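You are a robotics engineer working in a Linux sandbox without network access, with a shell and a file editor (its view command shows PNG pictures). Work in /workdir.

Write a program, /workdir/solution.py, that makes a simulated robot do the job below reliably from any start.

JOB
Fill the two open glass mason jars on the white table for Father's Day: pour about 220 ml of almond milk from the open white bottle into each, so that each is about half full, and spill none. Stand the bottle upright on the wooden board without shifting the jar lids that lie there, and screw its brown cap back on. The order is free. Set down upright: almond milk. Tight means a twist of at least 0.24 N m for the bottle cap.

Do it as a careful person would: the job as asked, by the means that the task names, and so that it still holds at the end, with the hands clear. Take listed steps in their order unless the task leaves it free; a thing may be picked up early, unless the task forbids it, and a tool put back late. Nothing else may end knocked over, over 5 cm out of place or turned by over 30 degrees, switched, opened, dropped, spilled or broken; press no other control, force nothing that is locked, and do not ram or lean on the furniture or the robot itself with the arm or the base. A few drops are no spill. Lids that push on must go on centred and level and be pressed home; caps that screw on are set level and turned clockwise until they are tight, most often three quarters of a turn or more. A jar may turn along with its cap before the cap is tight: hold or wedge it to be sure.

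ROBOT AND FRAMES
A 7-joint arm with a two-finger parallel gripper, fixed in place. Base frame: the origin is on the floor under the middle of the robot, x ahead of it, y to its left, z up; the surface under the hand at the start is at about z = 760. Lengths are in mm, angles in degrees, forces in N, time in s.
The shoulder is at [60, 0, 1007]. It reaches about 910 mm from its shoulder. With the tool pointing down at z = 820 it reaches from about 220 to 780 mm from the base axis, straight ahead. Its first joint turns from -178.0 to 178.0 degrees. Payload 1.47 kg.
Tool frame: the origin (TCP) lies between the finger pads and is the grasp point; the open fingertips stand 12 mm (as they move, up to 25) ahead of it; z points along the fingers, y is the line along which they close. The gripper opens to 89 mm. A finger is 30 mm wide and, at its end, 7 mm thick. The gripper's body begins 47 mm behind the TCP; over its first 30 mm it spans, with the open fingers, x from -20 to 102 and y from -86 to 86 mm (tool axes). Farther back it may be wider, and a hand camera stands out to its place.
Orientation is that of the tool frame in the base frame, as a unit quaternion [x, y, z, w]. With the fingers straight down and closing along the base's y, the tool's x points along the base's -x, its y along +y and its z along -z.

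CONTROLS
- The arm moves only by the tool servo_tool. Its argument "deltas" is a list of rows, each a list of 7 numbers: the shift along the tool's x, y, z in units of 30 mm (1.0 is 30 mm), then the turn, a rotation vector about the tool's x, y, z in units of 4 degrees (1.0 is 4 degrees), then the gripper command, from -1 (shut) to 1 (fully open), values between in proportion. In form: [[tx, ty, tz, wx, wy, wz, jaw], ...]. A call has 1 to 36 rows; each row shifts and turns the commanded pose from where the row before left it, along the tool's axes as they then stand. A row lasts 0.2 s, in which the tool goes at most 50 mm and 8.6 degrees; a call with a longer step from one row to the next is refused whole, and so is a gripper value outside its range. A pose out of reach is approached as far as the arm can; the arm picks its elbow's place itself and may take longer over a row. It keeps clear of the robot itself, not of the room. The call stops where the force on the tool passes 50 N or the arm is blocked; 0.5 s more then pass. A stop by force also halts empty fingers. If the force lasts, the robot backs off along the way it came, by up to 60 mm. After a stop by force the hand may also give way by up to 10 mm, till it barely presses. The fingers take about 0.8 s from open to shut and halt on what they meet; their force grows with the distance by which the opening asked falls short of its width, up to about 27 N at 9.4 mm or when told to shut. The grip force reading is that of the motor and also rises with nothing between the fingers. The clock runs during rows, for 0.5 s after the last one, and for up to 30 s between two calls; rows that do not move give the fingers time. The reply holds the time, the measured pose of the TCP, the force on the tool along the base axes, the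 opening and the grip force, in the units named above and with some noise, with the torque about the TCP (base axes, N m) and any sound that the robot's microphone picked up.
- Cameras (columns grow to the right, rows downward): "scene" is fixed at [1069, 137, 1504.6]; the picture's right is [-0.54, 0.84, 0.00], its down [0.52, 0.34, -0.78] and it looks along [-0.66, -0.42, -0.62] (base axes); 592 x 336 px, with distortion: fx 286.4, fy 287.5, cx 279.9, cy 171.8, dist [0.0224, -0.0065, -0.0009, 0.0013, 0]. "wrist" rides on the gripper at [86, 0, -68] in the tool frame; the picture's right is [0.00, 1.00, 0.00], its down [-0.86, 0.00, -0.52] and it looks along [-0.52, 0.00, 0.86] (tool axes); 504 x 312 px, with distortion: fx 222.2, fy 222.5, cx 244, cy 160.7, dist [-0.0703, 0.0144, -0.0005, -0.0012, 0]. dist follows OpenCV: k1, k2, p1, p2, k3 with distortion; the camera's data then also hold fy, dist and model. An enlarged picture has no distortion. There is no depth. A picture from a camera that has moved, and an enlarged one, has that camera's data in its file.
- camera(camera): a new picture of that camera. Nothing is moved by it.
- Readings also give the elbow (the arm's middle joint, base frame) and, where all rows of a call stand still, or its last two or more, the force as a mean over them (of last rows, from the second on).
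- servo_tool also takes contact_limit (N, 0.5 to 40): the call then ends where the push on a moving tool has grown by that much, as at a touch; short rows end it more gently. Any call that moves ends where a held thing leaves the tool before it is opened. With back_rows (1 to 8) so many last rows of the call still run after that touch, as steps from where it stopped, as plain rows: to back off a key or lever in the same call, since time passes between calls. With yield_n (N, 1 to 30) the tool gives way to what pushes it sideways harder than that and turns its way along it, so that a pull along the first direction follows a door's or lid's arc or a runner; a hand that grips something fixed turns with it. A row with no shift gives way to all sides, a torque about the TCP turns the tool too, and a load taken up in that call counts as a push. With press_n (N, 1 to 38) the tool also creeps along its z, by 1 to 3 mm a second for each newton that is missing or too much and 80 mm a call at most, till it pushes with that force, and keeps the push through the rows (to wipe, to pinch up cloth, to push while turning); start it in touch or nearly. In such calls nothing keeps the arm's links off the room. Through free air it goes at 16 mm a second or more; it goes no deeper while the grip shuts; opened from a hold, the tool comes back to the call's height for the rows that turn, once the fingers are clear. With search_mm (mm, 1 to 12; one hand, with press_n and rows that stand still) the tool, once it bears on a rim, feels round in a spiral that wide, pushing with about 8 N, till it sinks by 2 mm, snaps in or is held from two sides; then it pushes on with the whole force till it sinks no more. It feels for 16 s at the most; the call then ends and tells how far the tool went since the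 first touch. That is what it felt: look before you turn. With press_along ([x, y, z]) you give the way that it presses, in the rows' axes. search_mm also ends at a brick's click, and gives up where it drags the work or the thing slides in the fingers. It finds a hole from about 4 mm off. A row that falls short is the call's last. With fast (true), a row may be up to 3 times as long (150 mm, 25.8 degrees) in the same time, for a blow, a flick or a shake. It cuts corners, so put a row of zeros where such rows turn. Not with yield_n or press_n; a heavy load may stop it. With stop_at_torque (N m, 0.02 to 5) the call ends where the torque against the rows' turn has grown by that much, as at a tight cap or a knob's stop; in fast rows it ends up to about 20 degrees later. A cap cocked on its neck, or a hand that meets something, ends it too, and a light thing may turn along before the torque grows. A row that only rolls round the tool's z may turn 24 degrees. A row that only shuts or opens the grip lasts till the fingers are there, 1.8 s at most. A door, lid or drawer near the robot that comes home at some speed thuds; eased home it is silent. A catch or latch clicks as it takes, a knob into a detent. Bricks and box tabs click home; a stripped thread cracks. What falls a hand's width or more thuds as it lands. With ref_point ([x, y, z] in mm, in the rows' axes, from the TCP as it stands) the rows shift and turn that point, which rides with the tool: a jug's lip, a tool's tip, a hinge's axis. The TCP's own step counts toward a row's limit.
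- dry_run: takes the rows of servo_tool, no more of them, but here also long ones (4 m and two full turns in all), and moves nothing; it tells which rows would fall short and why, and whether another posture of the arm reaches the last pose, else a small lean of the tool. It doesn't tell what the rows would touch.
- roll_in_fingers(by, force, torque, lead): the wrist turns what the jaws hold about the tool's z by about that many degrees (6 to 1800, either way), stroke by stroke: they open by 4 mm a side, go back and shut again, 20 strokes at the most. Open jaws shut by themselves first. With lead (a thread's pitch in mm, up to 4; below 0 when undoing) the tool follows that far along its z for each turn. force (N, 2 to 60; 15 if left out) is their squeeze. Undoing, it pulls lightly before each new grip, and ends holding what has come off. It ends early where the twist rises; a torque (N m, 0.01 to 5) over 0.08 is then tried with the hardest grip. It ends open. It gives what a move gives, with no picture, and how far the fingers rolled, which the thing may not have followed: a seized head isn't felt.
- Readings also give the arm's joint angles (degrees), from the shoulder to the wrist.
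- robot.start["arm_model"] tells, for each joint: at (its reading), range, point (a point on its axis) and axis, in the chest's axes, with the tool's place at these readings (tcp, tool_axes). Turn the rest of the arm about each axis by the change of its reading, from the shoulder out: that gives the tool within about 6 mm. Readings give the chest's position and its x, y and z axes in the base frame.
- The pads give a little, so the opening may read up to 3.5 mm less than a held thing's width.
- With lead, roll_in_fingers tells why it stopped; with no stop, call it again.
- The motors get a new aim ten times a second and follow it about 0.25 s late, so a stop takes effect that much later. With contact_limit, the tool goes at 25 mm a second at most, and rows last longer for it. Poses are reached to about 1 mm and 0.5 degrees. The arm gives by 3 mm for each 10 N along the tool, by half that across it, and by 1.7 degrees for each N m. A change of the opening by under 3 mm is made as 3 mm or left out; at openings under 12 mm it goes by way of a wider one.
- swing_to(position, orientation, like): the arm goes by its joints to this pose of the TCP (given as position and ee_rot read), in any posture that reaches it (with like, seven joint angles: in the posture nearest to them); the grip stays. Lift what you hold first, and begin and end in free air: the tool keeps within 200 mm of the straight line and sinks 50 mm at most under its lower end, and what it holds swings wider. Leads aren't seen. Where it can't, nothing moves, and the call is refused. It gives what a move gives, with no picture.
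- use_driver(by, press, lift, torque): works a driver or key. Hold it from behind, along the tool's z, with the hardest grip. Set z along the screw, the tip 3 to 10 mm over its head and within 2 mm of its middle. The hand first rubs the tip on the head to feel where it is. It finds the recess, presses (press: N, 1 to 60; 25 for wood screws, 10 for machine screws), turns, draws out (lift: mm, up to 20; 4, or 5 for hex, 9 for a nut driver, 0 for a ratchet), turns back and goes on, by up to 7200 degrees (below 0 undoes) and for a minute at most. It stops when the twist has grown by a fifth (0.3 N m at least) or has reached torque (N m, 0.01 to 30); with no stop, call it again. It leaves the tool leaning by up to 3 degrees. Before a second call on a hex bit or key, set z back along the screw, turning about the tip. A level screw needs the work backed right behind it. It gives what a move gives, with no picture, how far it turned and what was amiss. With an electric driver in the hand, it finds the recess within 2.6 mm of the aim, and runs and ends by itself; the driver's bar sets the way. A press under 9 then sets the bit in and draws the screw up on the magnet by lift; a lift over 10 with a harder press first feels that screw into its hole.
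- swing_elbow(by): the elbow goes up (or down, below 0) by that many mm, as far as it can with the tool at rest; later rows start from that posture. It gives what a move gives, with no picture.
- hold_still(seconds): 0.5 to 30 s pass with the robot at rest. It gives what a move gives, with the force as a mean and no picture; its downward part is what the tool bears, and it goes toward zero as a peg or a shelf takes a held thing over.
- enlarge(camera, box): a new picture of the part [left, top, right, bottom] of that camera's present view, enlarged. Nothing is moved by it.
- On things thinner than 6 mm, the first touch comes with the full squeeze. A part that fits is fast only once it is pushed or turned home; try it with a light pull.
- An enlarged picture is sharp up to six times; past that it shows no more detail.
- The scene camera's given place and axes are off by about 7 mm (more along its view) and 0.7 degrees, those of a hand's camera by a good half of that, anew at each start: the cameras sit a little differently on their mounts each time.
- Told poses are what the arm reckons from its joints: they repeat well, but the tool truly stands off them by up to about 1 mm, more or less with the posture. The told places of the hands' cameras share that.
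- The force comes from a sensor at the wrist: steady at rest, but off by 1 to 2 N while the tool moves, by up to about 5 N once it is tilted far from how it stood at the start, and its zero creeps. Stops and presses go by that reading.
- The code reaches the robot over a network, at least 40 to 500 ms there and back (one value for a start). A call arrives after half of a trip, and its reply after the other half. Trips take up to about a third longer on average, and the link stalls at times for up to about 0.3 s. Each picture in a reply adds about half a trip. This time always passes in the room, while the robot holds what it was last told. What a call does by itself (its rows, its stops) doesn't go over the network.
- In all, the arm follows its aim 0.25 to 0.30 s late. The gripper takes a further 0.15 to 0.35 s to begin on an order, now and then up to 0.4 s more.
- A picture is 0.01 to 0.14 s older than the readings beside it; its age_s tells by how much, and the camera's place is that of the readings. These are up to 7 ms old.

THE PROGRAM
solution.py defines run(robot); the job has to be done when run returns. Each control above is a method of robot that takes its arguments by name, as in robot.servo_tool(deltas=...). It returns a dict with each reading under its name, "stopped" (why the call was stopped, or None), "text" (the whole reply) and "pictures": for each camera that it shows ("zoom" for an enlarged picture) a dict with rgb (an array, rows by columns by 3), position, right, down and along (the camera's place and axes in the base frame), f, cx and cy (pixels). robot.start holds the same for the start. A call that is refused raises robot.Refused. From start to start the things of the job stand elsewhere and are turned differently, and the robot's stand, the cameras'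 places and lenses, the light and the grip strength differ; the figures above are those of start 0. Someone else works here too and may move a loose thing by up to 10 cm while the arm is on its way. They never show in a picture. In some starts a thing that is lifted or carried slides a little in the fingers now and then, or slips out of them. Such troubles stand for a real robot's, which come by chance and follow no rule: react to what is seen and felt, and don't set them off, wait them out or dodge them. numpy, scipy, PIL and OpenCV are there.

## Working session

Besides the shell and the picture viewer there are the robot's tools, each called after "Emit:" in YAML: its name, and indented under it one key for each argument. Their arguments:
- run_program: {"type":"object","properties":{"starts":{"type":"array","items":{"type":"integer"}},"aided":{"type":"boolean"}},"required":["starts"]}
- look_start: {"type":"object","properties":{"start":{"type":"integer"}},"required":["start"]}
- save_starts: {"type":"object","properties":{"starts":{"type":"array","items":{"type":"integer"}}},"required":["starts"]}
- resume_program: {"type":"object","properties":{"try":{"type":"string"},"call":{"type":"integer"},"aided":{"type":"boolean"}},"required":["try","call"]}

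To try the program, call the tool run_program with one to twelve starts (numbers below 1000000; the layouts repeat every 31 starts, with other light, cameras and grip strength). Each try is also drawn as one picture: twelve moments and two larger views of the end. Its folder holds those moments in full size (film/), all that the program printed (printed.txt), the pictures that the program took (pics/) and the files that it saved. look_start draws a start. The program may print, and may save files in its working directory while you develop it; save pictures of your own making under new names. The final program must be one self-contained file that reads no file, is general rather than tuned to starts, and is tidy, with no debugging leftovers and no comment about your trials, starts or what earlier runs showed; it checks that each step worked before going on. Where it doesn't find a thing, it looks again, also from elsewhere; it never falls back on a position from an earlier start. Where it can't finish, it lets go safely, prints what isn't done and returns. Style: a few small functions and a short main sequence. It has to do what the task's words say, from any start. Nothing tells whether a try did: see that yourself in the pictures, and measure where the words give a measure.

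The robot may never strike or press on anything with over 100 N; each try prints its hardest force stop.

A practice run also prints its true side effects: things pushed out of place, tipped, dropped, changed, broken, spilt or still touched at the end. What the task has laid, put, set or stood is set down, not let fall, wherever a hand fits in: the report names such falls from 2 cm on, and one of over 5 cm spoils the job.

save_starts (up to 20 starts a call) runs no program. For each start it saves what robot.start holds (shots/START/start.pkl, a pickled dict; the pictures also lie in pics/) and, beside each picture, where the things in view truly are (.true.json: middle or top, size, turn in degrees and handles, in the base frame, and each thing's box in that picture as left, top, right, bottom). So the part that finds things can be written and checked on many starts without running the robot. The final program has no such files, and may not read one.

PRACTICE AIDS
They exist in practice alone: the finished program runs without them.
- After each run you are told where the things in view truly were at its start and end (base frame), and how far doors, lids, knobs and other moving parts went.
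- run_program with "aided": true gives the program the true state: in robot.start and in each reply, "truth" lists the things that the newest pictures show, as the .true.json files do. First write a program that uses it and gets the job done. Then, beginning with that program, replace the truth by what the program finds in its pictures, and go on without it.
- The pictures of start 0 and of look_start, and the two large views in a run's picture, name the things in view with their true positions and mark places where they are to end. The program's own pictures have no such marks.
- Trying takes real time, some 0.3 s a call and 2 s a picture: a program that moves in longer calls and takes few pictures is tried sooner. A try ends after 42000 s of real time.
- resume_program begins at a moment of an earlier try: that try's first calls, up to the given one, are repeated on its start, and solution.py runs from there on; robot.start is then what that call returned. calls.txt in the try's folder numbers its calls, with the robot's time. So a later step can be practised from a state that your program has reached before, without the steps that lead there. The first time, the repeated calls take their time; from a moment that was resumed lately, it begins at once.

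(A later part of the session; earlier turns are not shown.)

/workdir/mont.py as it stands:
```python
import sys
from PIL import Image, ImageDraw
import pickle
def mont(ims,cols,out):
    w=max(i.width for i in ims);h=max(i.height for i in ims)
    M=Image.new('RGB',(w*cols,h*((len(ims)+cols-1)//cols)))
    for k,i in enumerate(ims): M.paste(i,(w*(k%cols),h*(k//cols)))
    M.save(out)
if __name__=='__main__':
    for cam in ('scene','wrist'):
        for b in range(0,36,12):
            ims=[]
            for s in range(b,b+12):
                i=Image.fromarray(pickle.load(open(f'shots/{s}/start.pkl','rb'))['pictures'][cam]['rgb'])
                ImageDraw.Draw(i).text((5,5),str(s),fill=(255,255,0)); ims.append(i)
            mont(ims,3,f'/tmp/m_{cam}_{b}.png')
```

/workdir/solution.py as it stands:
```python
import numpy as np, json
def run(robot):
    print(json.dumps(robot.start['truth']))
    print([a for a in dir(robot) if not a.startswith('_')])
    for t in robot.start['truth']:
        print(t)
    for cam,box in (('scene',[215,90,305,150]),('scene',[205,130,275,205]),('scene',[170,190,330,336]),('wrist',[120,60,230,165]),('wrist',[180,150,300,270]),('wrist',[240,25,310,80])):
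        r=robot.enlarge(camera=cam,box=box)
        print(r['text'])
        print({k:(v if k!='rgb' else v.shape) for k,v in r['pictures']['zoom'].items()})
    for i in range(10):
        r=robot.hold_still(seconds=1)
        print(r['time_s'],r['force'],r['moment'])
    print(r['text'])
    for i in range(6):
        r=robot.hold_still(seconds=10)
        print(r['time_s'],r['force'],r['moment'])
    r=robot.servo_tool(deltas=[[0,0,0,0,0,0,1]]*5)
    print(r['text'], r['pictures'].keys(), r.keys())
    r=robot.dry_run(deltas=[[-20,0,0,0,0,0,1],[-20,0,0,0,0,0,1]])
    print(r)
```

```bash
cd /workdir; ls runs/003_start0 runs/003_start0/*/; head -c 5000 runs/003_start0/printed.txt | tail -c 3800; cat runs/003_start0/calls.txt | head -30; python3 -c "
from mont import mont
from PIL import Image
import glob
f=sorted(glob.glob('runs/003_start0/pics/*zoom*.png'))
ims=[Image.open(x) for x in f]; print([i.size for i in ims])
mont(ims,3,'/tmp/a.png')"
```

```text
runs/003_start0:
calls.txt
film
film.png
pics
printed.txt
solution.py

runs/003_start0/film/:
00_0s.png
01_5s.png
02_12s.png
03_12s.png
04_27s.png
05_37s.png
06_48s.png
07_58s.png
08_69s.png
09_69s.png
10_80s.png
11_81s.png

runs/003_start0/pics/:
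000_scene.json
000_scene.png
000_wrist.json
000_wrist.png
001_zoom.json
001_zoom.png
002_zoom.json
002_zoom.png
003_zoom.json
003_zoom.png
004_zoom.json
004_zoom.png
005_zoom.json
005_zoom.png
006_zoom.json
006_zoom.png
e': [260.0, 220.0], 'yaw': -135.0}
{'name': 'bottle cap', 'centre': [85.0, -438.0, 768.0], 'size': [45.0, 45.0, 17.0], 'yaw': -135.0, 'tilt': 0, 'foot_top_z': [760.0, 777.0]}
5.61 times; it has an f, cx and cy of its own
{'position': array([1069. ,  137. , 1504.6]), 'right': array([-0.5392,  0.8422,  0.    ]), 'down': array([ 0.5232,  0.335 , -0.7836]), 'along': array([-0.6599, -0.4225, -0.6213]), 'f': 1608.1, 'cx': 407.7, 'cy': 456.4, 'age_s': 0.11, 'rgb': (335, 592, 3)}
4.48 times; it has an f, cx and cy of its own
{'position': array([1069. ,  137. , 1504.6]), 'right': array([-0.5392,  0.8422,  0.    ]), 'down': array([ 0.5232,  0.335 , -0.7836]), 'along': array([-0.6599, -0.4225, -0.6213]), 'f': 1283.3, 'cx': 474.5, 'cy': 186.2, 'age_s': 0.077, 'rgb': (335, 592, 3)}
2.31 times; it has an f, cx and cy of its own
{'position': array([1069. ,  137. , 1504.6]), 'right': array([-0.5392,  0.8422,  0.    ]), 'down': array([ 0.5232,  0.335 , -0.7836]), 'along': array([-0.6599, -0.4225, -0.6213]), 'f': 662.5, 'cx': 364.9, 'cy': -42.0, 'age_s': 0.101, 'rgb': (335, 592, 3)}
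2.89 times; it has an f, cx and cy of its own
{'position': array([  48.4, -483.3, 1204.6]), 'right': array([ 0.0035,  1.    , -0.001 ]), 'down': array([ 0.8549, -0.0026,  0.5189]), 'along': array([ 0.5188, -0.0026, -0.8549]), 'f': 641.3, 'cx': 456.8, 'cy': 299.7, 'age_s': 0.037, 'rgb': (313, 504, 3)}
2.55 times; it has an f, cx and cy of its own
{'position': array([  48.4, -483.2, 1204.6]), 'right': array([ 3.5e-03,  1.0e+00, -9.0e-04]), 'down': array([ 0.8549, -0.0026,  0.5189]), 'along': array([ 0.5189, -0.0026, -0.8549]), 'f': 567.5, 'cx': 262.1, 'cy': 27.3, 'age_s': 0.037, 'rgb': (313, 504, 3)}
5.34 times; it has an f, cx and cy of its own
{'position': array([  48.4, -483.2, 1204.6]), 'right': array([ 3.5e-03,  1.0e+00, -9.0e-04]), 'down': array([ 0.8549, -0.0026,  0.5189]), 'along': array([ 0.5189, -0.0026, -0.8549]), 'f': 1187.0, 'cx': 80.3, 'cy': 746.5, 'age_s': 0.051, 'rgb': (313, 504, 3)}
2.1 [0.2, -0.1, -0.1] [0.01, 0.03, 0.0]
3.7 [0.2, 0.0, 0.0] [0.0, 0.02, 0.0]
5.2 [0.0, -0.1, 0.0] [0.01, 0.0, 0.0]
6.8 [0.1, 0.0, 0.1] [0.0, 0.02, 0.0]
8.4 [0.3, -0.2, 0.0] [0.03, 0.04, 0.0]
9.9 [0.1, -0.1, 0.0] [0.02, 0.01, 0.0]
11.5 [0.2, 0.0, 0.1] [0.0, 0.02, 0.0]
13.1 [-0.2, 0.1, -0.1] [-0.01, -0.03, 0.0]
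14.6 [0.0, 0.2, -0.1] [-0.03, -0.01, 0.0]
16.2 [-0.2, 0.2, 0.1] [-0.03, -0.04, 0.0]
time_s: 16.2
position: [134.5, -482.7, 1137.9]
ee_rot: [0.002, 1.0, -0.001, 0.001]
force: [-0.2, 0.2, 0.1]
mean force: [-0.03, 0.03, -0.02]
moment: [-0.03, -0.04, 0.0]
gripper_width: 88.8
grip_force: 0.1
joint angles: [-79.6, 3.9, -1.8, 84.3, 0.2, 91.8, 98.9]
elbow: [71.0, -70.9, 1296.0]
chest position: [-0.0, 0.0, 1006.9]
chest axes: [[1.0, 0.0, 0.0], [0.0, 1.0, 0.0], [0.0, 0.0, 1.0]]
26.8 [0.0, -0.1, -0.1] [0.01, 0.0, 0.0]
37.3 [0.1, 0.2, -0.2] [-0.02, 0.01, 0.0]
47.9 [-0.3, -0.1, 0.0] [0.01, -0.04, 0.0]
58.5 [-0.1, 0.0, -0.2] [0.0, -0.02, 0.0]
69.0 [0.0, 0.1, 0.3] [-0.01, 0.0, 0.0]
79.6 [-0.2, 0.0, 0.0] [0.01, -0.02, 0.0]
time_s: 81.2
position: [134.5, -482.7, 1137.9]
ee_rot: [0.002, 1.0, -0.001, 0.001]
force: [-0.2, 0.3, 0.1]
mean force: [-0.16, 0.04, 0.04]
moment: [-0.04, -0.03, 0.0]
gripper_width: 88.8
grip_force: 0.1
joint angles: [-79.6, 3.9, -1.8, 84.3, 0.2, 91.8, 98.9]
elbow: [71.0, -70.9, 1296.0]
joints allow a turn about the tool's z of: [70.0, -270.0]
chest position: [-0.0, 0.0, 1006.9]
chest axes: [[1.0, 0.0, 0.0], [0.0, 1.0, 0.0], [0.0, 0.0, 1.0]] dict_keys([]) dict_keys(['stopped', 'text', 'time_s', 'position', 'ee_rot', 'force', 'mean force', 'moment', 'gripper_width', 'grip_force', 'joint angles', 'elbow', "joints allow a turn about the tool's z of", 'chest position', 'chest axes', 'truth', 'pictures'])
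{'stopped': None, 'text': 'would fall short: row 1, 2 (row 1: the arm1 0.0 s enlarge
2 0.1 s enlarge
3 0.2 s enlarge
4 0.3 s enlarge
5 0.4 s enlarge
6 0.5 s enlarge
7 2.1 s hold_still
8 3.7 s hold_still
9 5.2 s hold_still
10 6.8 s hold_still
11 8.4 s hold_still
12 9.9 s hold_still
13 11.5 s hold_still
14 13.1 s hold_still
15 14.6 s hold_still
16 16.2 s hold_still
17 26.8 s hold_still
18 37.3 s hold_still
19 47.9 s hold_still
20 58.5 s hold_still
21 69.0 s hold_still
22 79.6 s hold_still
23 81.2 s servo_tool
24 81.2 s dry_run
[(592, 335), (592, 335), (592, 335), (504, 313), (504, 313), (504, 313)]
```

View /tmp/a.png

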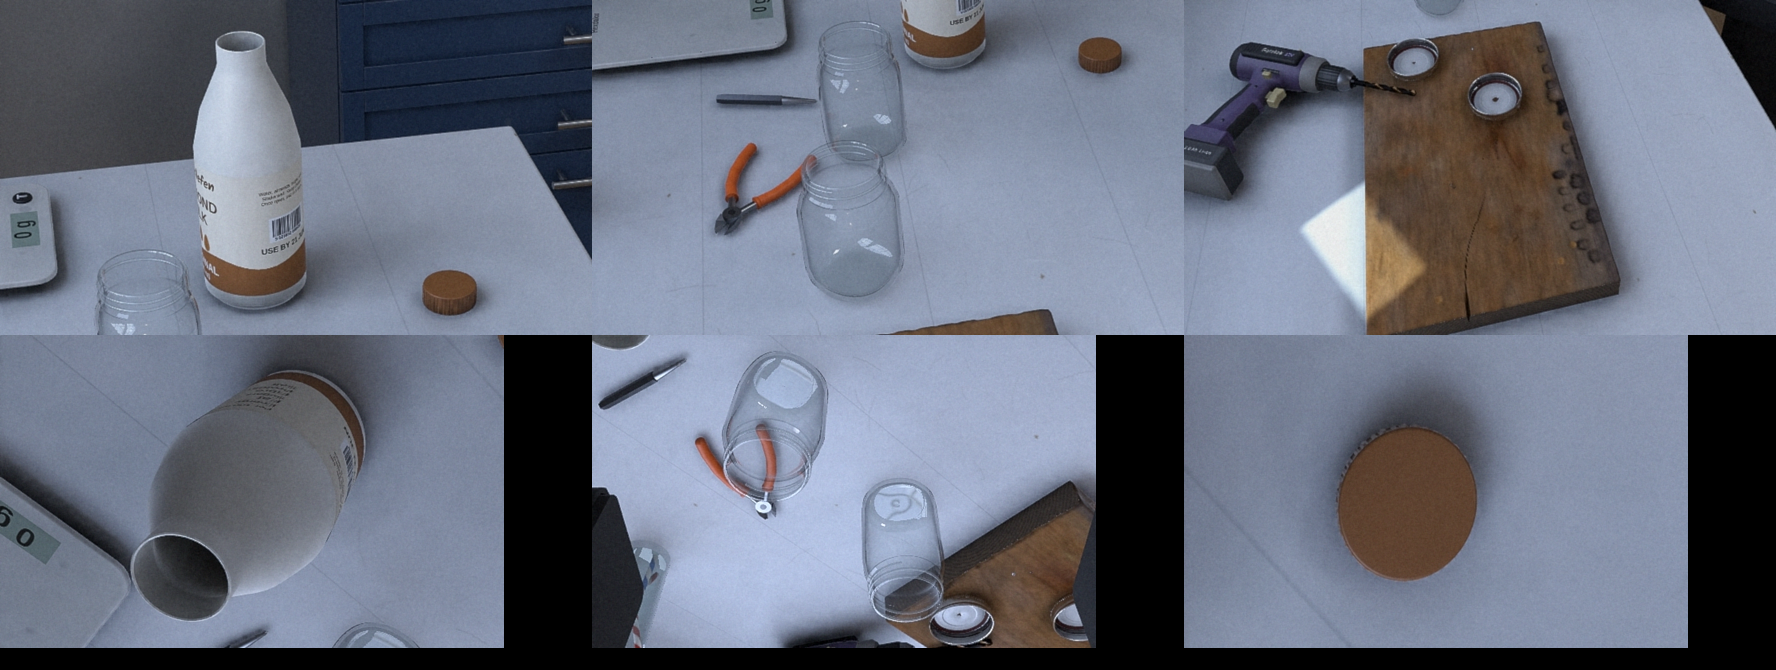

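```bash
cd /workdir; cat > prof.py <<'E'
import json,numpy as np,cv2
def load(p):
    c=json.load(open(p+'.json')); c={k:(np.array(v) if isinstance(v,list) else v) for k,v in c.items()}
    c['rgb']=cv2.imread(p+'.png')[...,::-1].copy(); return c
def proj(c,P):
    d=P-c['position']; z=d@c['along']; return np.stack([d@c['right']/z*c['f']+c['cx'],d@c['down']/z*c['f']+c['cy']],-1)
def rect(c,xy,H,W=70,s=3):
    a=np.array(xy)-c['position'][:2]; a/=np.linalg.norm(a); n=np.array([a[1],-a[0],0])
    u,v=np.meshgrid(np.arange(-W,W,1/s),np.arange(H,-40,-1/s))
    P=np.array([*xy,760.])+u[...,None]*n+v[...,None]*np.array([0,0,1.])
    q=proj(c,P).astype(np.float32)
    im=cv2.remap(c['rgb'],q[...,0],q[...,1],cv2.INTER_CUBIC)
    im=np.clip((im.astype(float)-40)*1.7,0,255).astype(np.uint8)
    for z in range(0,H,20):
        y=int((H-z)*s); cv2.line(im,(0,y),(25,y),(255,255,0),1); cv2.putText(im,str(z),(0,y-2),0,.4,(255,255,0))
    for x in range(-60,61,10): cv2.line(im,((x+W)*s,0),((x+W)*s,12),(255,255,0),1)
    return im
if __name__=='__main__':
    a=rect(load('runs/003_start0/pics/001_zoom'),[154,-590],250)
    b=rect(load('runs/003_start0/pics/002_zoom'),[483,-440],250)
    c=rect(load('runs/003_start0/pics/002_zoom'),[334,-551],250)
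    cv2.imwrite('/tmp/a.png',np.hstack([a,b,c])[...,::-1])
E
python3 prof.py
```

```text
(no output)
```

View /tmp/a.png

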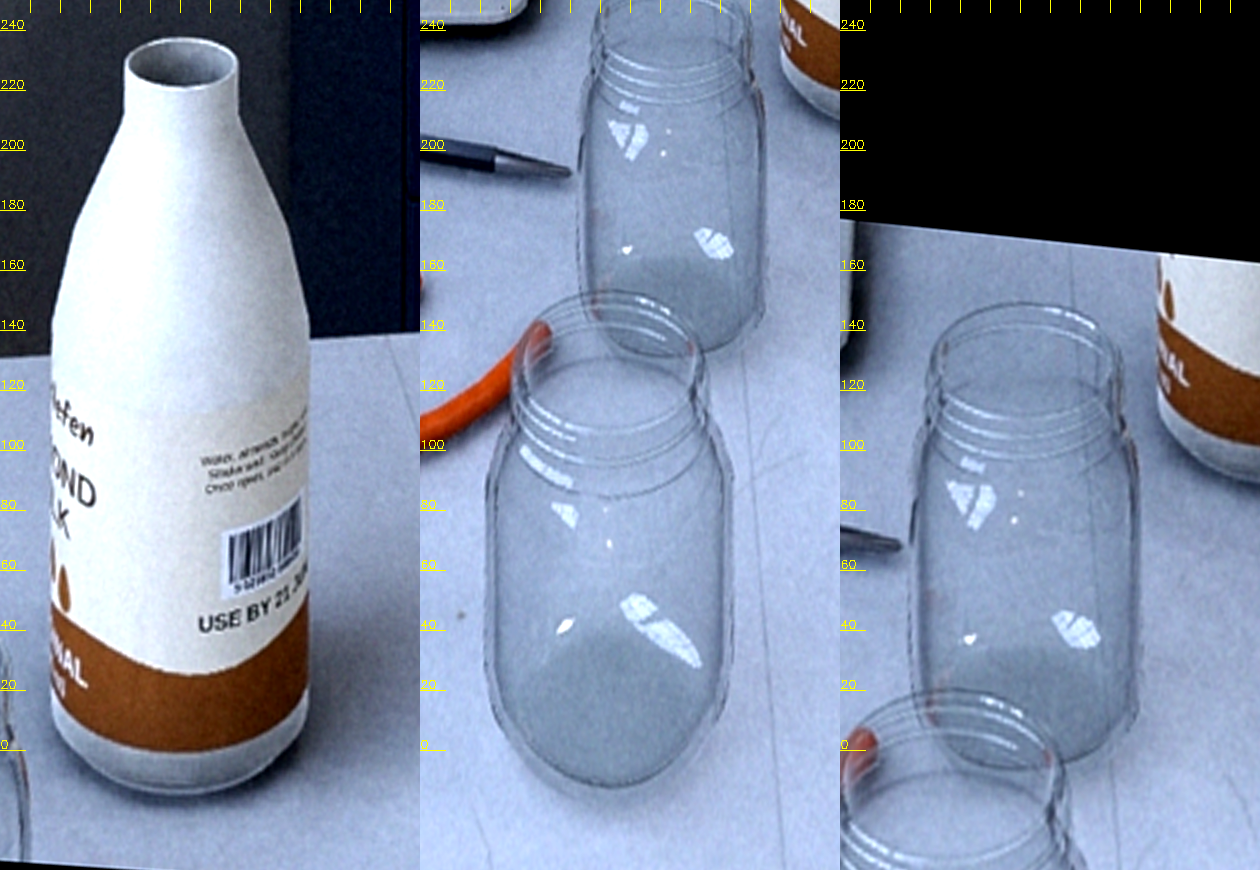

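```bash
mkdir -p /workdir/dev; cd /workdir/dev; cat > base.py <<'E'
import numpy as np
import cv2
from scipy.spatial.transform import Rotation as Rot
from scipy.optimize import least_squares, minimize
from scipy import ndimage

TABLE = 760.0
UP = np.array([0.0, 0.0, 1.0])
OPEN, SHUT = 1.0, -1.0

def rot(axis, degrees):
    return Rot.from_rotvec(np.radians(degrees) * np.asarray(axis, float)).as_matrix()

def pose(R, p):
    T = np.eye(4)
    T[:3, :3], T[:3, 3] = R, p
    return T

def shifted(T, by):
    return pose(T[:3, :3], T[:3, 3] + by)

def heading(degrees):
    return np.array([np.cos(np.radians(degrees)), np.sin(np.radians(degrees)), 0.0])

def level_tool(azimuth):
    z = heading(azimuth)
    return np.column_stack([UP, np.cross(z, UP), z])

def down_tool(azimuth):
    x = heading(azimuth)
    return np.column_stack([x, np.cross(-UP, x), -UP])

def gap(A, B):
    return (np.linalg.norm(B[:3, 3] - A[:3, 3]), np.degrees(Rot.from_matrix(A[:3, :3].T @ B[:3, :3]).magnitude()))

def blend(A, B, s):
    turn = Rot.from_matrix(A[:3, :3].T @ B[:3, :3]).as_rotvec()
    return pose(A[:3, :3] @ Rot.from_rotvec(s * turn).as_matrix(), (1 - s) * A[:3, 3] + s * B[:3, 3])

class Kinematics:
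    def __init__(self, start):
        model = start["arm_model"]
        self.at = np.array(model["at"])
        self.low, self.high = np.array(model["range"]).T
        self.points = np.array(model["point"]) + start["chest position"]
        self.axes = np.array(model["axis"])
        self.axes /= np.linalg.norm(self.axes, axis=1, keepdims=True)
        self.tool = pose(Rot.from_quat(start["ee_rot"]).as_matrix(), np.add(model["tcp"], start["chest position"]))

    def forward(self, q):
        turns = Rot.from_rotvec(np.radians(q - self.at)[:, None] * self.axes).as_matrix()
        T, points, axes = np.eye(4), [], []
        for R, point, axis in zip(turns, self.points, self.axes):
            points.append(T[:3, :3] @ point + T[:3, 3])
            axes.append(T[:3, :3] @ axis)
            T = T @ pose(R, point - R @ point)
        return T @ self.tool, np.array(points), np.array(axes)

    def inverse(self, goal, q, free=(0,1,3,4,5,6)):
        q = np.array(q, float); free=list(free)
        for _ in range(40):
            T, points, axes = self.forward(q)
            error = np.r_[(goal[:3, 3] - T[:3, 3]) / 300, Rot.from_matrix(goal[:3, :3] @ T[:3, :3].T).as_rotvec()]
            if np.abs(error).max() < 1e-3:
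                return q
            J = np.vstack([np.cross(axes, T[:3, 3] - points).T / 300, axes.T])[:, free]
            step = np.degrees(J.T @ np.linalg.solve(J @ J.T + 1e-3 * np.eye(6), error))
            q[free] += step * min(1, 25 / np.abs(step).max())
            q = np.clip(q, self.low, self.high)
        return None

class Hand:
    def __init__(self, robot):
        self.robot, self.jaw = robot, OPEN
        self.kin = Kinematics(robot.start)
        self.note(robot.start)

    def note(self, reply):
        self.reply = reply
        self.T = pose(Rot.from_quat(reply["ee_rot"]).as_matrix(), reply["position"])
        self.q = np.array(reply["joint angles"])
        return reply

    def rows(self, poses):
        rows, before = [], self.T
        for T in poses:
            step = np.linalg.inv(before) @ T
            turn = np.degrees(Rot.from_matrix(step[:3, :3]).as_rotvec())
            rows.append([*map(float, step[:3, 3] / 30), *map(float, turn / 4), float(self.jaw)])
            before = T
        return rows

    def follow(self, poses, **options):
        for i in range(0, len(poses), 36):
            self.note(self.robot.servo_tool(deltas=self.rows(poses[i:i + 36]), **options))
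            if self.reply["stopped"]:
                break
        return self.reply["stopped"]

    def move(self, goal, speed=150, spin=25, **options):
        mm, degrees = gap(self.T, goal)
        n = int(np.ceil(max(mm / speed, degrees / spin, 0.1) * 1.5 / 0.2))
        s = np.arange(1, n + 1) / n
        return self.follow([blend(self.T, goal, u) for u in s * s * (3 - 2 * s)], **options)

    def grip(self, jaw):
        self.jaw = jaw
        self.follow([self.T] * 2)
        return self.reply["gripper_width"]

    def swing(self, T, q):
        self.note(self.robot.swing_to(position=T[:3, 3].tolist(), orientation=Rot.from_matrix(T[:3, :3]).as_quat().tolist(), like=[float(a) for a in q]))

    def weigh(self, seconds=1.5):
        return np.array(self.note(self.robot.hold_still(seconds=seconds))["mean force"])
E
cat > reach.py <<'E'
from base import *
import pickle,json
d=pickle.load(open('../shots/0/start.pkl','rb')); K=Kinematics(d)
np.set_printoptions(precision=0,suppress=True,linewidth=200)
for r in (280,340,400,500,600,700,780):
  for rel in (20,40,60,80,100):
    T=pose(level_tool(rel),[60+r,0,860])
    out=''
    for seed in ([-20,20,0,60,120,70,-130],[-20,20,0,60,-120,70,130],[-20,20,0,60,120,70,130],[-20,20,0,60,-120,70,-130]):
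        q=K.inverse(T,seed)
        if q is not None:
            _,P,A=K.forward(q); out=f'{q} elbow z {P[3,2]:.0f} wrist {P[5]}'; break
    print(r,rel,out)
E
python3 reach.py
```

```text
280 20 
280 40 [113. 116.   0. 168. -86. 106. -75.] elbow z 830 wrist [ 104. -102.  840.]
280 60 [ -54.   19.    0.  155.   66.   93. -174.] elbow z 1267 wrist [ 210. -210.  935.]
280 80 [ -47.   25.    0.  141.   54.   98. -169.] elbow z 1249 wrist [ 283. -241.  934.]
280 100 [ -39.   32.    0.  128.   43.  105. -166.] elbow z 1228 wrist [ 365. -246.  934.]
340 20 [-40.  11.   0. 176. 120.  93. 174.] elbow z 1285 wrist [171. -92. 935.]
340 40 
340 60 [ -45.   22.    0.  148.   75.   93. -171.] elbow z 1259 wrist [ 266. -208.  935.]
340 80 [ -41.   29.    0.  133.   60.   99. -165.] elbow z 1236 wrist [ 338. -240.  933.]
340 100 [ -35.   37.    0.  117.   48.  108. -161.] elbow z 1208 wrist [ 419. -247.  932.]
400 20 
400 40 [ -37.   19.    0.  155.  103.   89. -174.] elbow z 1268 wrist [ 266. -153.  935.]
400 60 [ -38.   26.    0.  140.   82.   92. -166.] elbow z 1248 wrist [ 321. -205.  934.]
400 80 [ -36.   34.    0.  124.   66.   99. -160.] elbow z 1220 wrist [ 392. -239.  931.]
400 100 [ -31.   43.    0.  106.   53.  110. -156.] elbow z 1184 wrist [ 472. -249.  929.]
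500 20 
500 40 [ -26.   26.    0.  140.  113.   84. -167.] elbow z 1247 wrist [ 360. -146.  934.]
500 60 [ -30.   34.    0.  124.   90.   90. -158.] elbow z 1221 wrist [ 412. -200.  931.]
500 80 [ -29.   44.    0.  105.   73.  100. -151.] elbow z 1181 wrist [ 481. -237.  926.]
500 100 [ -27.   56.    0.   82.   61.  113. -144.] elbow z 1126 wrist [ 559. -251.  922.]
600 20 [ -11.   30.    0.  132.  147.   75. -170.] elbow z 1236 wrist [424. -72. 935.]
600 40 [ -19.   35.    0.  122.  119.   79. -160.] elbow z 1216 wrist [ 454. -139.  931.]
600 60 [ -24.   44.    0.  105.   95.   87. -149.] elbow z 1180 wrist [ 503. -195.  925.]
600 80 [ -25.   57.    0.   81.   79.  100. -139.] elbow z 1122 wrist [ 568. -235.  917.]
600 100 [ -24.   80.    0.   39.   72.  119. -124.] elbow z 1004 wrist [ 641. -254.  903.]
700 20 [  -8.   41.    0.  110.  148.   65. -165.] elbow z 1194 wrist [521. -66. 933.]
700 40 [ -15.   47.    0.   99.  120.   71. -151.] elbow z 1168 wrist [ 547. -131.  927.]
700 60 [ -19.   58.    0.   79.   98.   83. -138.] elbow z 1117 wrist [ 593. -188.  916.]
700 80 [ -21.   83.    0.   36.   85.  100. -119.] elbow z 992 wrist [ 652. -232.  897.]
700 100 
780 20 [  -6.   52.    0.   88.  147.   55. -160.] elbow z 1145 wrist [599. -60. 931.]
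780 40 [ -12.   60.    0.   76.  119.   65. -142.] elbow z 1110 wrist [ 621. -123.  920.]
780 60 [ -17.   77.    0.   45.   97.   79. -123.] elbow z 1020 wrist [ 661. -182.  901.]
780 80 
780 100 
```

```bash
cd /workdir/dev; cat > e1.py <<'E'
np.set_printoptions(precision=2,suppress=True,linewidth=200)
BOTTLE=np.array([[0,38],[8,43],[130,43],[165,36],[202,19],[222,19]],float)
GH=100
def lip_height(tilt,back):
    z=np.arange(0,223,2.0); r=np.interp(z,*BOTTLE.T)
    s,c=np.sin(np.radians(tilt)),np.cos(np.radians(tilt))
    h=-back+(z-222)*s+(r-19)*c; v=(z-222)*c-(r-19)*s
    floor=np.where(h>-50,122+10,np.where(h>-60,110,30))
    return max((floor-v).max(),140)
def pour_pose(jar,az,tilt,back=8):
    R=level_tool(az)@rot(UP,tilt)
    lip=np.r_[jar,TABLE+lip_height(tilt,back)]-back*heading(az-90)
    return pose(R,lip-R@[222-GH,19,0])
def zoom(robot,P,half=110):
    c=robot.start['pictures']['scene']; d=np.array(P)-c['position']; z=d@c['along']
    u,v=d@c['right']/z*c['f']+c['cx'],d@c['down']/z*c['f']+c['cy']; h=half*c['f']/z
    return robot.enlarge(camera='scene',box=[int(u-h),int(v-h),int(u+h),int(v+h)])
def run(robot):
    H=Hand(robot)
    tr=robot.start['truth']
    b=np.array([t['centre'][:2] for t in tr if 'milk' in t['name']][0]); jars=[np.array(t['centre'][:2]) for t in tr if 'mason' in t['name']]
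    rad=lambda p: np.degrees(np.arctan2(p[1],p[0]-60))
    az=rad(b)+55
    G=pose(level_tool(az),np.r_[b,TABLE+GH])
    P=shifted(G,-70*heading(az)+260*UP)
    q=H.kin.inverse(P,[rad(b)-20,20,0,100,100,80,-150]); print(q)
    H.swing(P,q); print(H.reply['text']); print(gap(H.T,P))
    for t in list(range(0,121,15))+[60,0]:
        H.move(P@pose(rot(UP,t),[0,0,0])); f=H.weigh(); print('empty',t,H.reply['time_s'],f,H.reply['moment'],H.q,gap(H.T,P@pose(rot(UP,t),[0,0,0])))
    for t in (0,90,0):
        H.move(pose(level_tool(az+30)@rot(UP,t),P[:3,3])); f=H.weigh(); print('empty az+30',t,H.reply['time_s'],f,H.q)
    H.move(shifted(G,-70*heading(az)+80*UP)); print(H.q,H.T[:3,3])
    H.move(shifted(G,80*UP),speed=60); print(H.q,H.T[:3,3],H.weigh())
    robot.camera(camera='wrist')
    H.move(G,speed=40); print(H.q,H.T[:3,3],H.weigh())
    zoom(robot,G[:3,3],200)
    print(H.grip(SHUT),H.reply['text'])
    robot.camera(camera='wrist')
    H.move(shifted(G,40*UP),speed=40); print('lifted',H.q,H.T[:3,3],H.weigh(3),H.reply['moment'],gap(H.T,shifted(G,40*UP)))
    for i in range(4):
        H.follow([H.T]); print(H.T[:3,3])
    robot.camera(camera='wrist')
    H.move(shifted(G,160*UP),speed=80); print('lifted',H.q,H.T[:3,3],H.weigh(3))
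    jar=min(jars,key=rad); az=rad(jar)+70
    T=pour_pose(jar,az,30)
    H.move(pose(level_tool(az),[*T[:2,3],TABLE+GH+160]),speed=100); w0=H.weigh(3); print('over',H.q,w0)
    for t in (15,30,40,45,50,55):
        T=pour_pose(jar,az,t) if t>=30 else pose(level_tool(az)@rot(UP,t),[*T[:2,3],TABLE+GH+120])
        H.move(T,speed=60,spin=12); f=H.weigh(); print('full',t,H.reply['time_s'],f,H.reply['moment'],H.q,H.reply['gripper_width'],gap(H.T,T))
    zoom(robot,[*jar,900],180)
E
cat base.py e1.py > ../solution.py
```

```text
(no output)
```

Emit:
run_program:
  starts: [0]
  aided: true

```text
start 0: the program ran to its end; ended at 133 s after 62 calls; force stops 0; side effects: milk tipped; milk is still touched; picture: runs/004_start0/film.png
truly, at the start (base frame, mm): original almond milk bottle middle [154.0, -590.0, 871.0], turned 49.0 degrees; mason jar middle [334.0, -551.0, 821.0], turned -38.0 degrees; mason jar middle [483.0, -440.0, 821.0], turned -173.0 degrees; backing board top [728.0, -177.0, 793.0], turned -135.0 degrees; bottle cap middle [85.0, -438.0, 768.0], turned -135.0 degrees
truly, at the end (base frame, mm): original almond milk bottle middle [324.0, -440.0, 895.0], turned 72.0 degrees; mason jar middle [334.0, -551.0, 821.0], turned -38.0 degrees; mason jar middle [483.0, -440.0, 821.0], turned -173.0 degrees; backing board top [728.0, -177.0, 793.0], turned -135.0 degrees; clippers handle middle [433.0, -575.0, 765.0], turned to 20.0 degrees (shut 0.0, open 20.0); wire clippers middle [451.0, -608.0, 765.0], turned 25.0 degrees; bottle cap middle [85.0, -438.0, 768.0], turned -135.0 degrees; centre punch middle [332.0, -682.0, 765.0], turned -60.0 degrees; screw band middle [627.0, -368.0, 801.0], turned -60.0 degrees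; pilot-holed jar lid middle [627.0, -368.0, 796.0], turned -60.0 degrees; screw band middle [619.0, -230.0, 801.0], turned -74.0 degrees; drilled jar lid middle [619.0, -230.0, 796.0], turned -74.0 degrees; paper straw middle [573.0, -705.0, 859.0], turned 65.0 degrees; paper straw middle [549.0, -727.0, 858.0], turned 159.0 degrees; drill chuck middle [705.0, -430.0, 796.0], turned to -0.0 degrees (shut 0.0, open 360.0); straw glass middle [573.0, -728.0, 813.0], turned -135.0 degrees
truly, parts that move: kitchen scale tare button slides from 0 (shut) to 2 (open) mm: -0 at the start, -0 to -0 on the way, -0 at the end; clippers handle turns from 0 (shut) to 20 (open) degrees: 20 at the start, 20 to 20 on the way, 20 at the end; drill chuck turns from 0 (shut) to 360 (open) degrees: -0 at the start, -0 to -0 on the way, -0 at the end
6204049640954447))
empty az+30 0 54.8 [2.36 0.95 0.18] [-112.3   34.3   -1.6   79.2   78.9  115.4 -116. ]
empty az+30 90 62.9 [2.46 0.89 0.26] [-110.1   34.6   -4.9   78.9   80.4  116.7  -26.5]
empty az+30 0 70.9 [2.38 1.07 0.15] [-111.7   34.6   -2.4   78.7   79.3  116.  -115.9]
[-109.7   29.1   -3.2  116.    93.8   89.7 -145.3] [  92.4 -560.4  940.1]
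[-103.8   30.1   -0.1  113.9   99.9   82.9 -144.6] [ 152.8 -590.7  940.1] [1.57 1.35 0.29]
[-103.5   41.3   -0.6  110.5  100.9   84.6 -152.2] [ 153.7 -589.6  860. ] [1.7  1.36 0.47]
77.1 time_s: 86.1
position: [153.9, -588.7, 860.4]
ee_rot: [0.689, -0.161, 0.689, 0.161]
force: [-0.1, 1.0, 0.4]
mean force: [0.73, 0.78, 0.65]
moment: [0.02, 0.02, -0.29]
gripper_width: 77.1
grip_force: 26.2
joint angles: [-103.5, 41.1, -0.5, 110.8, 101.1, 84.6, -152.4]
elbow: [5.1, -225.9, 1192.9]
joints allow a turn about the tool's z of: [320.0, -20.0]
chest position: [-0.0, 0.0, 1006.9]
chest axes: [[1.0, 0.0, 0.0], [0.0, 1.0, 0.0], [0.0, 0.0, 1.0]]
lifted [-104.5   35.8    0.7  112.3   99.9   83.4 -148.5] [ 154.2 -590.2  899.3] [ 1.76  1.35 -6.29] [0.03, 0.07, -0.28] (np.float64(0.8774964387391526), np.float64(0.2743817489984335))
[ 154.1 -590.3  899.2]
[ 154.1 -590.3  899.2]
[ 154.2 -590.3  899.2]
[ 154.1 -590.3  899.2]
lifted [-103.1   20.6   -0.5  114.6   98.8   81.6 -135.7] [ 154.1 -591.3 1020.3] [ 1.6   1.08 -6.25]
over [ -95.4   19.2    8.1  116.8   85.4   90.6 -135.5] [ 2.3   0.82 -6.43]
full 15 113.9 [ 2.28  1.01 -6.48] [-0.04, -0.01, -0.13] [ -94.8   24.6    7.4  116.    84.6   90.9 -125.6] 77.1 (np.float64(0.7206708973141139), np.float64(0.5191568415236419))
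full 30 118.6 [ 2.36  1.04 -6.65] [-0.1, -0.03, -0.11] [ -93.6   32.7    6.2  114.7   84.1   89.6 -116.7] 77.1 (np.float64(0.091859078035623), np.float64(0.3828450530072264))
full 40 122.7 [ 2.25  0.98 -6.68] [-0.14, -0.01, -0.11] [ -93.4   33.4    5.7  117.2   84.    89.7 -110.6] 77.1 (np.float64(0.7090586967107216), np.float64(0.3632866919269901))
full 45 126.1 [ 2.23  0.94 -6.51] [-0.14, 0.0, -0.09] [ -93.3   33.9    5.5  117.9   83.9   90.  -106.4] 77.1 (np.float64(0.656089697653883), np.float64(0.3991198968719304))
full 50 129.4 [ 2.05  0.8  -6.4 ] [-0.15, 0.0, -0.09] [ -93.1   33.3    5.2  119.2   83.9   89.8 -102.3] 77.1 (np.float64(0.09163658610259161), np.float64(0.2628380533376312))
full 55 132.8 [ 2.45  0.72 -6.54] [-0.16, -0.02, -0.1] [-93.1  32.3   5.1 120.8  84.3  89.9 -97.8] 77.1 (np.float64(0.3182568073381663), np.float64(0.13773149522152836))
```

```bash
cd /workdir; head -32 runs/004_start0/printed.txt | cut -c1-170; ls runs/004_start0/pics; python3 -c "
from mont import mont
from PIL import Image
import glob
f=sorted(glob.glob('runs/004_start0/pics/*.png'))[2:]
ims=[Image.open(x) for x in f]; print(f)
mont(ims,3,'/tmp/a.png')"
```

```text
[-112.49    9.27    0.    114.42   91.96   87.14 -123.76]
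time_s: 5.1
position: [91.0, -559.3, 1120.0]
ee_rot: [0.689, -0.16, 0.689, 0.159]
force: [2.0, 1.5, 0.3]
moment: [0.02, 0.04, -0.33]
gripper_width: 88.8
grip_force: 0.1
joint angles: [-106.6, 9.2, -6.3, 114.6, 92.6, 87.7, -123.5]
elbow: [26.0, -92.3, 1288.0]
chest position: [-0.0, 0.0, 1006.9]
chest axes: [[1.0, 0.0, 0.0], [0.0, 1.0, 0.0], [0.0, 0.0, 1.0]]
(np.float64(0.09110970741164634), np.float64(0.1452623475697526))
empty 0 8.1 [1.95 1.37 0.16] [0.0, 0.0, -0.29] [-106.6    9.1   -6.3  114.5   92.6   87.7 -123.4] (np.float64(0.2728971099695612), np.float64(0.16731853451410145))
empty 15 11.8 [2.08 1.5  0.36] [0.02, 0.06, -0.33] [-106.3    9.6   -6.7  114.1   92.5   88.4 -108.9] (np.float64(0.3802220853183556), np.float64(0.40937902762883627))
empty 30 15.4 [1.96 1.46 0.18] [-0.01, 0.02, -0.3] [-105.9    9.4   -7.1  114.4   92.7   88.1  -94. ] (np.float64(0.343381932547152), np.float64(0.3074724244681717))
empty 45 19.1 [1.92 1.36 0.19] [0.03, 0.05, -0.34] [-105.5    9.2   -7.5  114.4   92.6   88.   -78.4] (np.float64(0.5392189487463059), np.float64(0.268957029603775))
empty 60 22.7 [1.72 1.2  0.34] [0.03, 0.05, -0.25] [-105.2    9.4   -7.9  114.5   92.8   88.3  -64.1] (np.float64(1.0489381516410257), np.float64(0.20656254962034068))
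empty 75 26.4 [1.83 1.26 0.27] [0.02, 0.05, -0.33] [-104.6    9.2   -8.2  114.5   92.7   88.   -48.4] (np.float64(1.3810859388803096), np.float64(0.1667864471945691))
empty 90 30.1 [1.68 1.45 0.38] [0.04, 0.06, -0.31] [-110.3    9.4   -2.4  114.5   92.3   87.5  -33.6] (np.float64(0.6721155389921182), np.float64(0.26503886445009667))
empty 105 33.7 [1.98 1.35 0.3 ] [0.05, 0.06, -0.3] [-109.8    9.1   -2.8  114.6   92.3   87.4  -18.7] (np.float64(0.5316154189434471), np.float64(0.0966536121198364))
empty 120 37.4 [1.9  1.14 0.31] [0.03, 0.06, -0.31] [-109.4    9.1   -3.3  114.5   92.1   87.4   -3.6] (np.float64(0.18059610643205123), np.float64(0.15920886521675182))
empty 60 43.8 [1.63 1.27 0.11] [0.02, 0.02, -0.28] [-107.5    9.2   -5.3  114.6   92.7   87.7  -63.8] (np.float64(0.3584591773868576), np.float64(0.18605421110228032))
empty 0 50.3 [1.63 1.2  0.46] [0.03, 0.06, -0.26] [-105.7    9.5   -7.3  114.2   92.6   88.2 -123.9] (np.float64(0.3358674689913634), np.float64(0.26204049640954447))
empty az+30 0 54.8 [2.36 0.95 0.18] [-112.3   34.3   -1.6   79.2   78.9  115.4 -116. ]
empty az+30 90 62.9 [2.46 0.89 0.26] [-110.1   34.6   -4.9   78.9   80.4  116.7  -26.5]
empty az+30 0 70.9 [2.38 1.07 0.15] [-111.7   34.6   -2.4   78.7   79.3  116.  -115.9]
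[-109.7   29.1   -3.2  116.    93.8   89.7 -145.3] [  92.4 -560.4  940.1]
[-103.8   30.1   -0.1  113.9   99.9   82.9 -144.6] [ 152.8 -590.7  940.1] [1.57 1.35 0.29]
[-103.5   41.3   -0.6  110.5  100.9   84.6 -152.2] [ 153.7 -589.6  860. ] [1.7  1.36 0.47]
77.1 time_s: 86.1
position: [153.9, -588.7, 860.4]
000_scene.json
000_scene.png
000_wrist.json
000_wrist.png
045_wrist.json
045_wrist.png
049_zoom.json
049_zoom.png
051_wrist.json
051_wrist.png
060_wrist.json
060_wrist.png
082_zoom.json
082_zoom.png
['runs/004_start0/pics/045_wrist.png', 'runs/004_start0/pics/049_zoom.png', 'runs/004_start0/pics/051_wrist.png', 'runs/004_start0/pics/060_wrist.png', 'runs/004_start0/pics/082_zoom.png']
```

View /tmp/a.png

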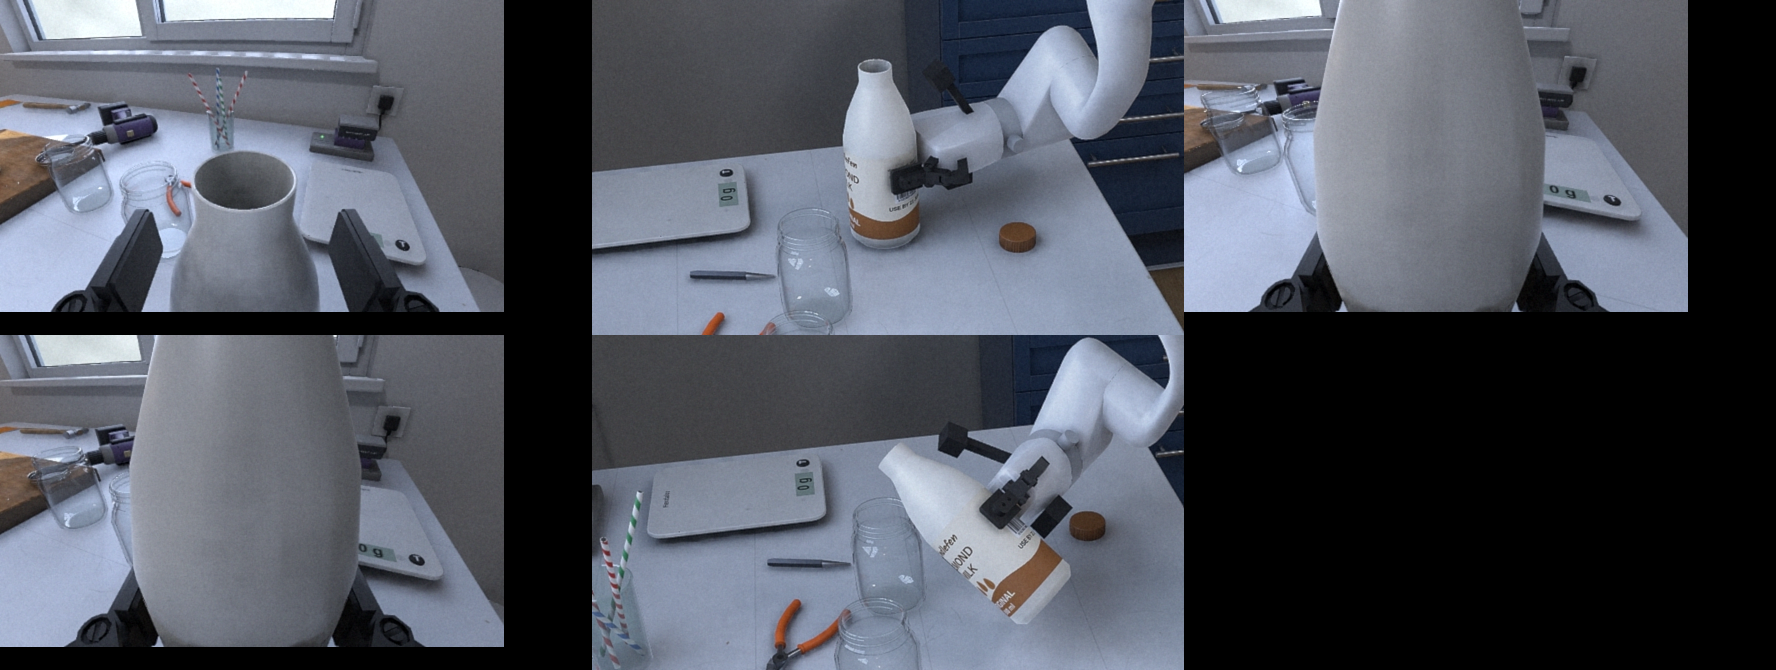

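View /workdir/runs/004_start0/film.png

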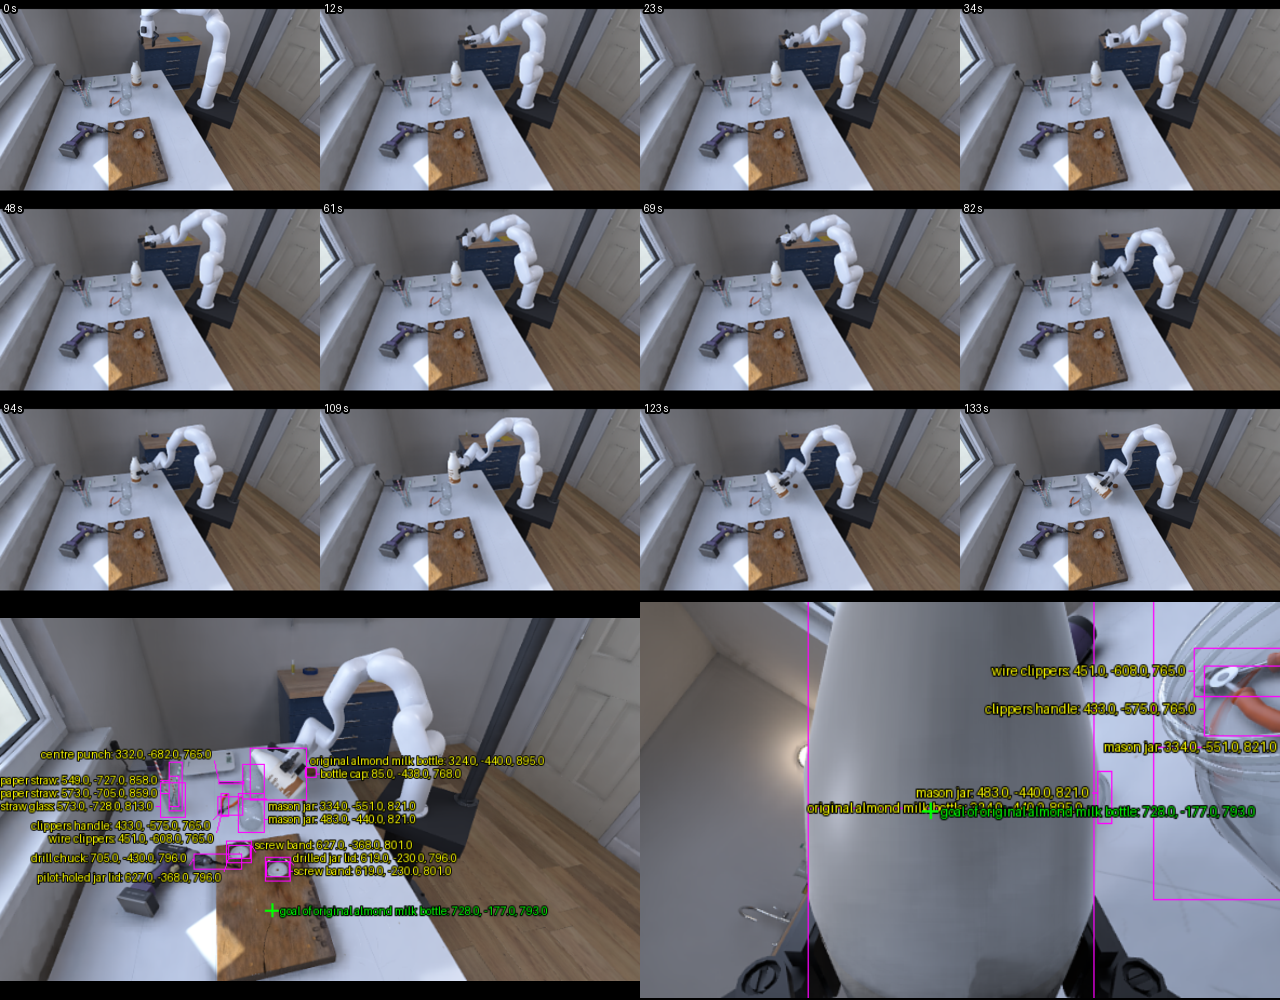

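```bash
cd /workdir/dev; tail -3 ../runs/004_start0/calls.txt; sed -n '1,/^def run/p' e1.py | head -n -1 > e0.py; cat > e2.py <<'E'
def run(robot):
    print(robot.start.keys())
    H=Hand(robot); H.jaw=SHUT
    jar=np.array([334,-551.]); rad=lambda p: np.degrees(np.arctan2(p[1],p[0]-60)); az=rad(jar)+70
    for sec in (0.5,1.5,5,15):
        print(sec,np.array([H.weigh(sec)[2] for i in range(8)]))
    out=[]
    for i in range(8):
        H.move(pour_pose(jar,az,53+2*(i%2)),speed=60,spin=12); out.append(H.weigh(5)[2])
    print('moved',np.array(out))
    for t in np.arange(58,84,2):
        T=pour_pose(jar,az,t)
        H.move(T,speed=60,spin=6)
        f=np.array([H.weigh(1.5)[2] for i in range(4)]); print('full',t,H.reply['time_s'],f,f.mean().round(2),H.reply['moment'],H.reply['gripper_width'],[k for k in H.reply if 'sound' in k or 'hear' in k])
        if t%4==0: zoom(robot,[*jar,860],110)
        if f[-2:].mean()>-4.4: break
    robot.camera(camera='wrist')
    print(H.reply['truth'])
    H.move(pour_pose(jar,az,50),speed=60,spin=20)
    print(H.weigh(10))
    zoom(robot,[*jar,860],110)
    print(H.reply['text'])
E
cat base.py e0.py e2.py > ../solution.py
```

```text
60 130.8 s servo_tool
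61 132.8 s hold_still
62 132.9 s enlarge
```

Emit:
resume_program:
  try: "004_start0"
  call: 62
  aided: true

```text
start 0: the program crashed; ended at 399 s after 58 calls; force stops 0; side effects: milk tipped; milk is still touched; picture: runs/005_start0/film.png
truly, at the start (base frame, mm): original almond milk bottle middle [154.0, -590.0, 871.0], turned 49.0 degrees; mason jar middle [334.0, -551.0, 821.0], turned -38.0 degrees; mason jar middle [483.0, -440.0, 821.0], turned -173.0 degrees; backing board top [728.0, -177.0, 793.0], turned -135.0 degrees; bottle cap middle [85.0, -438.0, 768.0], turned -135.0 degrees
truly, at the end (base frame, mm): original almond milk bottle middle [323.0, -436.0, 896.0], turned 70.0 degrees; mason jar middle [334.0, -551.0, 821.0], turned -38.0 degrees; mason jar middle [483.0, -440.0, 821.0], turned -173.0 degrees; backing board top [728.0, -177.0, 793.0], turned -135.0 degrees; clippers handle middle [433.0, -575.0, 765.0], turned to 20.0 degrees (shut 0.0, open 20.0); wire clippers middle [451.0, -608.0, 765.0], turned 25.0 degrees; bottle cap middle [85.0, -438.0, 768.0], turned -135.0 degrees; centre punch middle [332.0, -682.0, 765.0], turned -60.0 degrees; screw band middle [627.0, -368.0, 801.0], turned -60.0 degrees; pilot-holed jar lid middle [627.0, -368.0, 796.0], turned -60.0 degrees; screw band middle [619.0, -230.0, 801.0], turned -74.0 degrees; drilled jar lid middle [619.0, -230.0, 796.0], turned -74.0 degrees; paper straw middle [573.0, -705.0, 859.0], turned 65.0 degrees; paper straw middle [549.0, -727.0, 858.0], turned 159.0 degrees; drill chuck middle [705.0, -430.0, 796.0], turned to -0.0 degrees (shut 0.0, open 360.0); straw glass middle [573.0, -728.0, 813.0], turned -135.0 degrees
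truly, parts that move: kitchen scale tare button slides from 0 (shut) to 2 (open) mm: -0 at the start, -0 to -0 on the way, -0 at the end; clippers handle turns from 0 (shut) to 20 (open) degrees: 20 at the start, 20 to 20 on the way, 20 at the end; drill chuck turns from 0 (shut) to 360 (open) degrees: -0 at the start, -0 to -0 on the way, -0 at the end
dict_keys(['stopped', 'text', 'time_s', 'position', 'ee_rot', 'force', 'moment', 'gripper_width', 'grip_force', 'joint angles', 'elbow', 'chest position', 'chest axes', '3.74 times; it has an f, cx and cy of its own', 'truth', 'pictures', 'arm_model'])
0.5 [-6.54 -6.5  -6.47 -6.46 -6.47 -6.48 -6.51 -6.52]
1.5 [-6.52 -6.51 -6.48 -6.5  -6.5  -6.53 -6.58 -6.57]
5 [-6.55 -6.6  -6.62 -6.6  -6.61 -6.59 -6.6  -6.56]
15 [-6.56 -6.63 -6.64 -6.72 -6.74 -6.81 -6.82 -6.79]
moved [-6.57 -6.7  -6.88 -6.61 -6.82 -6.97 -6.96 -7.17]
full 58 389.3 [-6.85 -6.83 -6.85 -6.83] -6.84 [-0.16, -0.05, -0.08] 77.1 []
full 60 398.8 [-6.91 -6.9  -6.9  -6.91] -6.9 [-0.15, -0.04, -0.17] 77.1 []
Traceback (most recent call last):
  File "solution.py", line 147, in run
    if t%4==0: zoom(robot,[*jar,860],110)
               ~~~~^^^^^^^^^^^^^^^^^^^^^^
  File "solution.py", line 130, in zoom
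    c=robot.start['pictures']['scene']; d=np.array(P)-c['position']; z=d@c['along']
      ~~~~~~~~~~~~~~~~~~~~~~~^^^^^^^^^
KeyError: 'scene'
```

```bash
cd /workdir/dev; cat > e2.py <<'E'
def run(robot):
    H=Hand(robot); H.jaw=SHUT
    robot.start['pictures']=robot.camera(camera='scene')['pictures']
    jar=np.array([334,-551.]); rad=lambda p: np.degrees(np.arctan2(p[1],p[0]-60)); az=rad(jar)+70
    for t in np.arange(58,92,2):
        T=pour_pose(jar,az,t)
        H.move(T,speed=60,spin=6)
        f=np.array([H.weigh(0.5)[2] for i in range(6)]); print('full',t,round(np.degrees(np.arccos(H.T[2,0])),1),H.reply['time_s'],f,f.mean().round(2),H.reply['moment'],H.reply['gripper_width'],[k for k in H.reply if 'sound' in k or 'hear' in k])
        if t>64: zoom(robot,[*jar,860],110)
        if f[-2:].mean()>-4.4: break
    robot.camera(camera='wrist')
    print(H.reply['truth'][:3])
    H.move(pour_pose(jar,az,50),speed=60,spin=20)
    print(H.weigh(2))
    zoom(robot,[*jar,860],110)
E
cat base.py e0.py e2.py > ../solution.py
```

```text
(no output)
```

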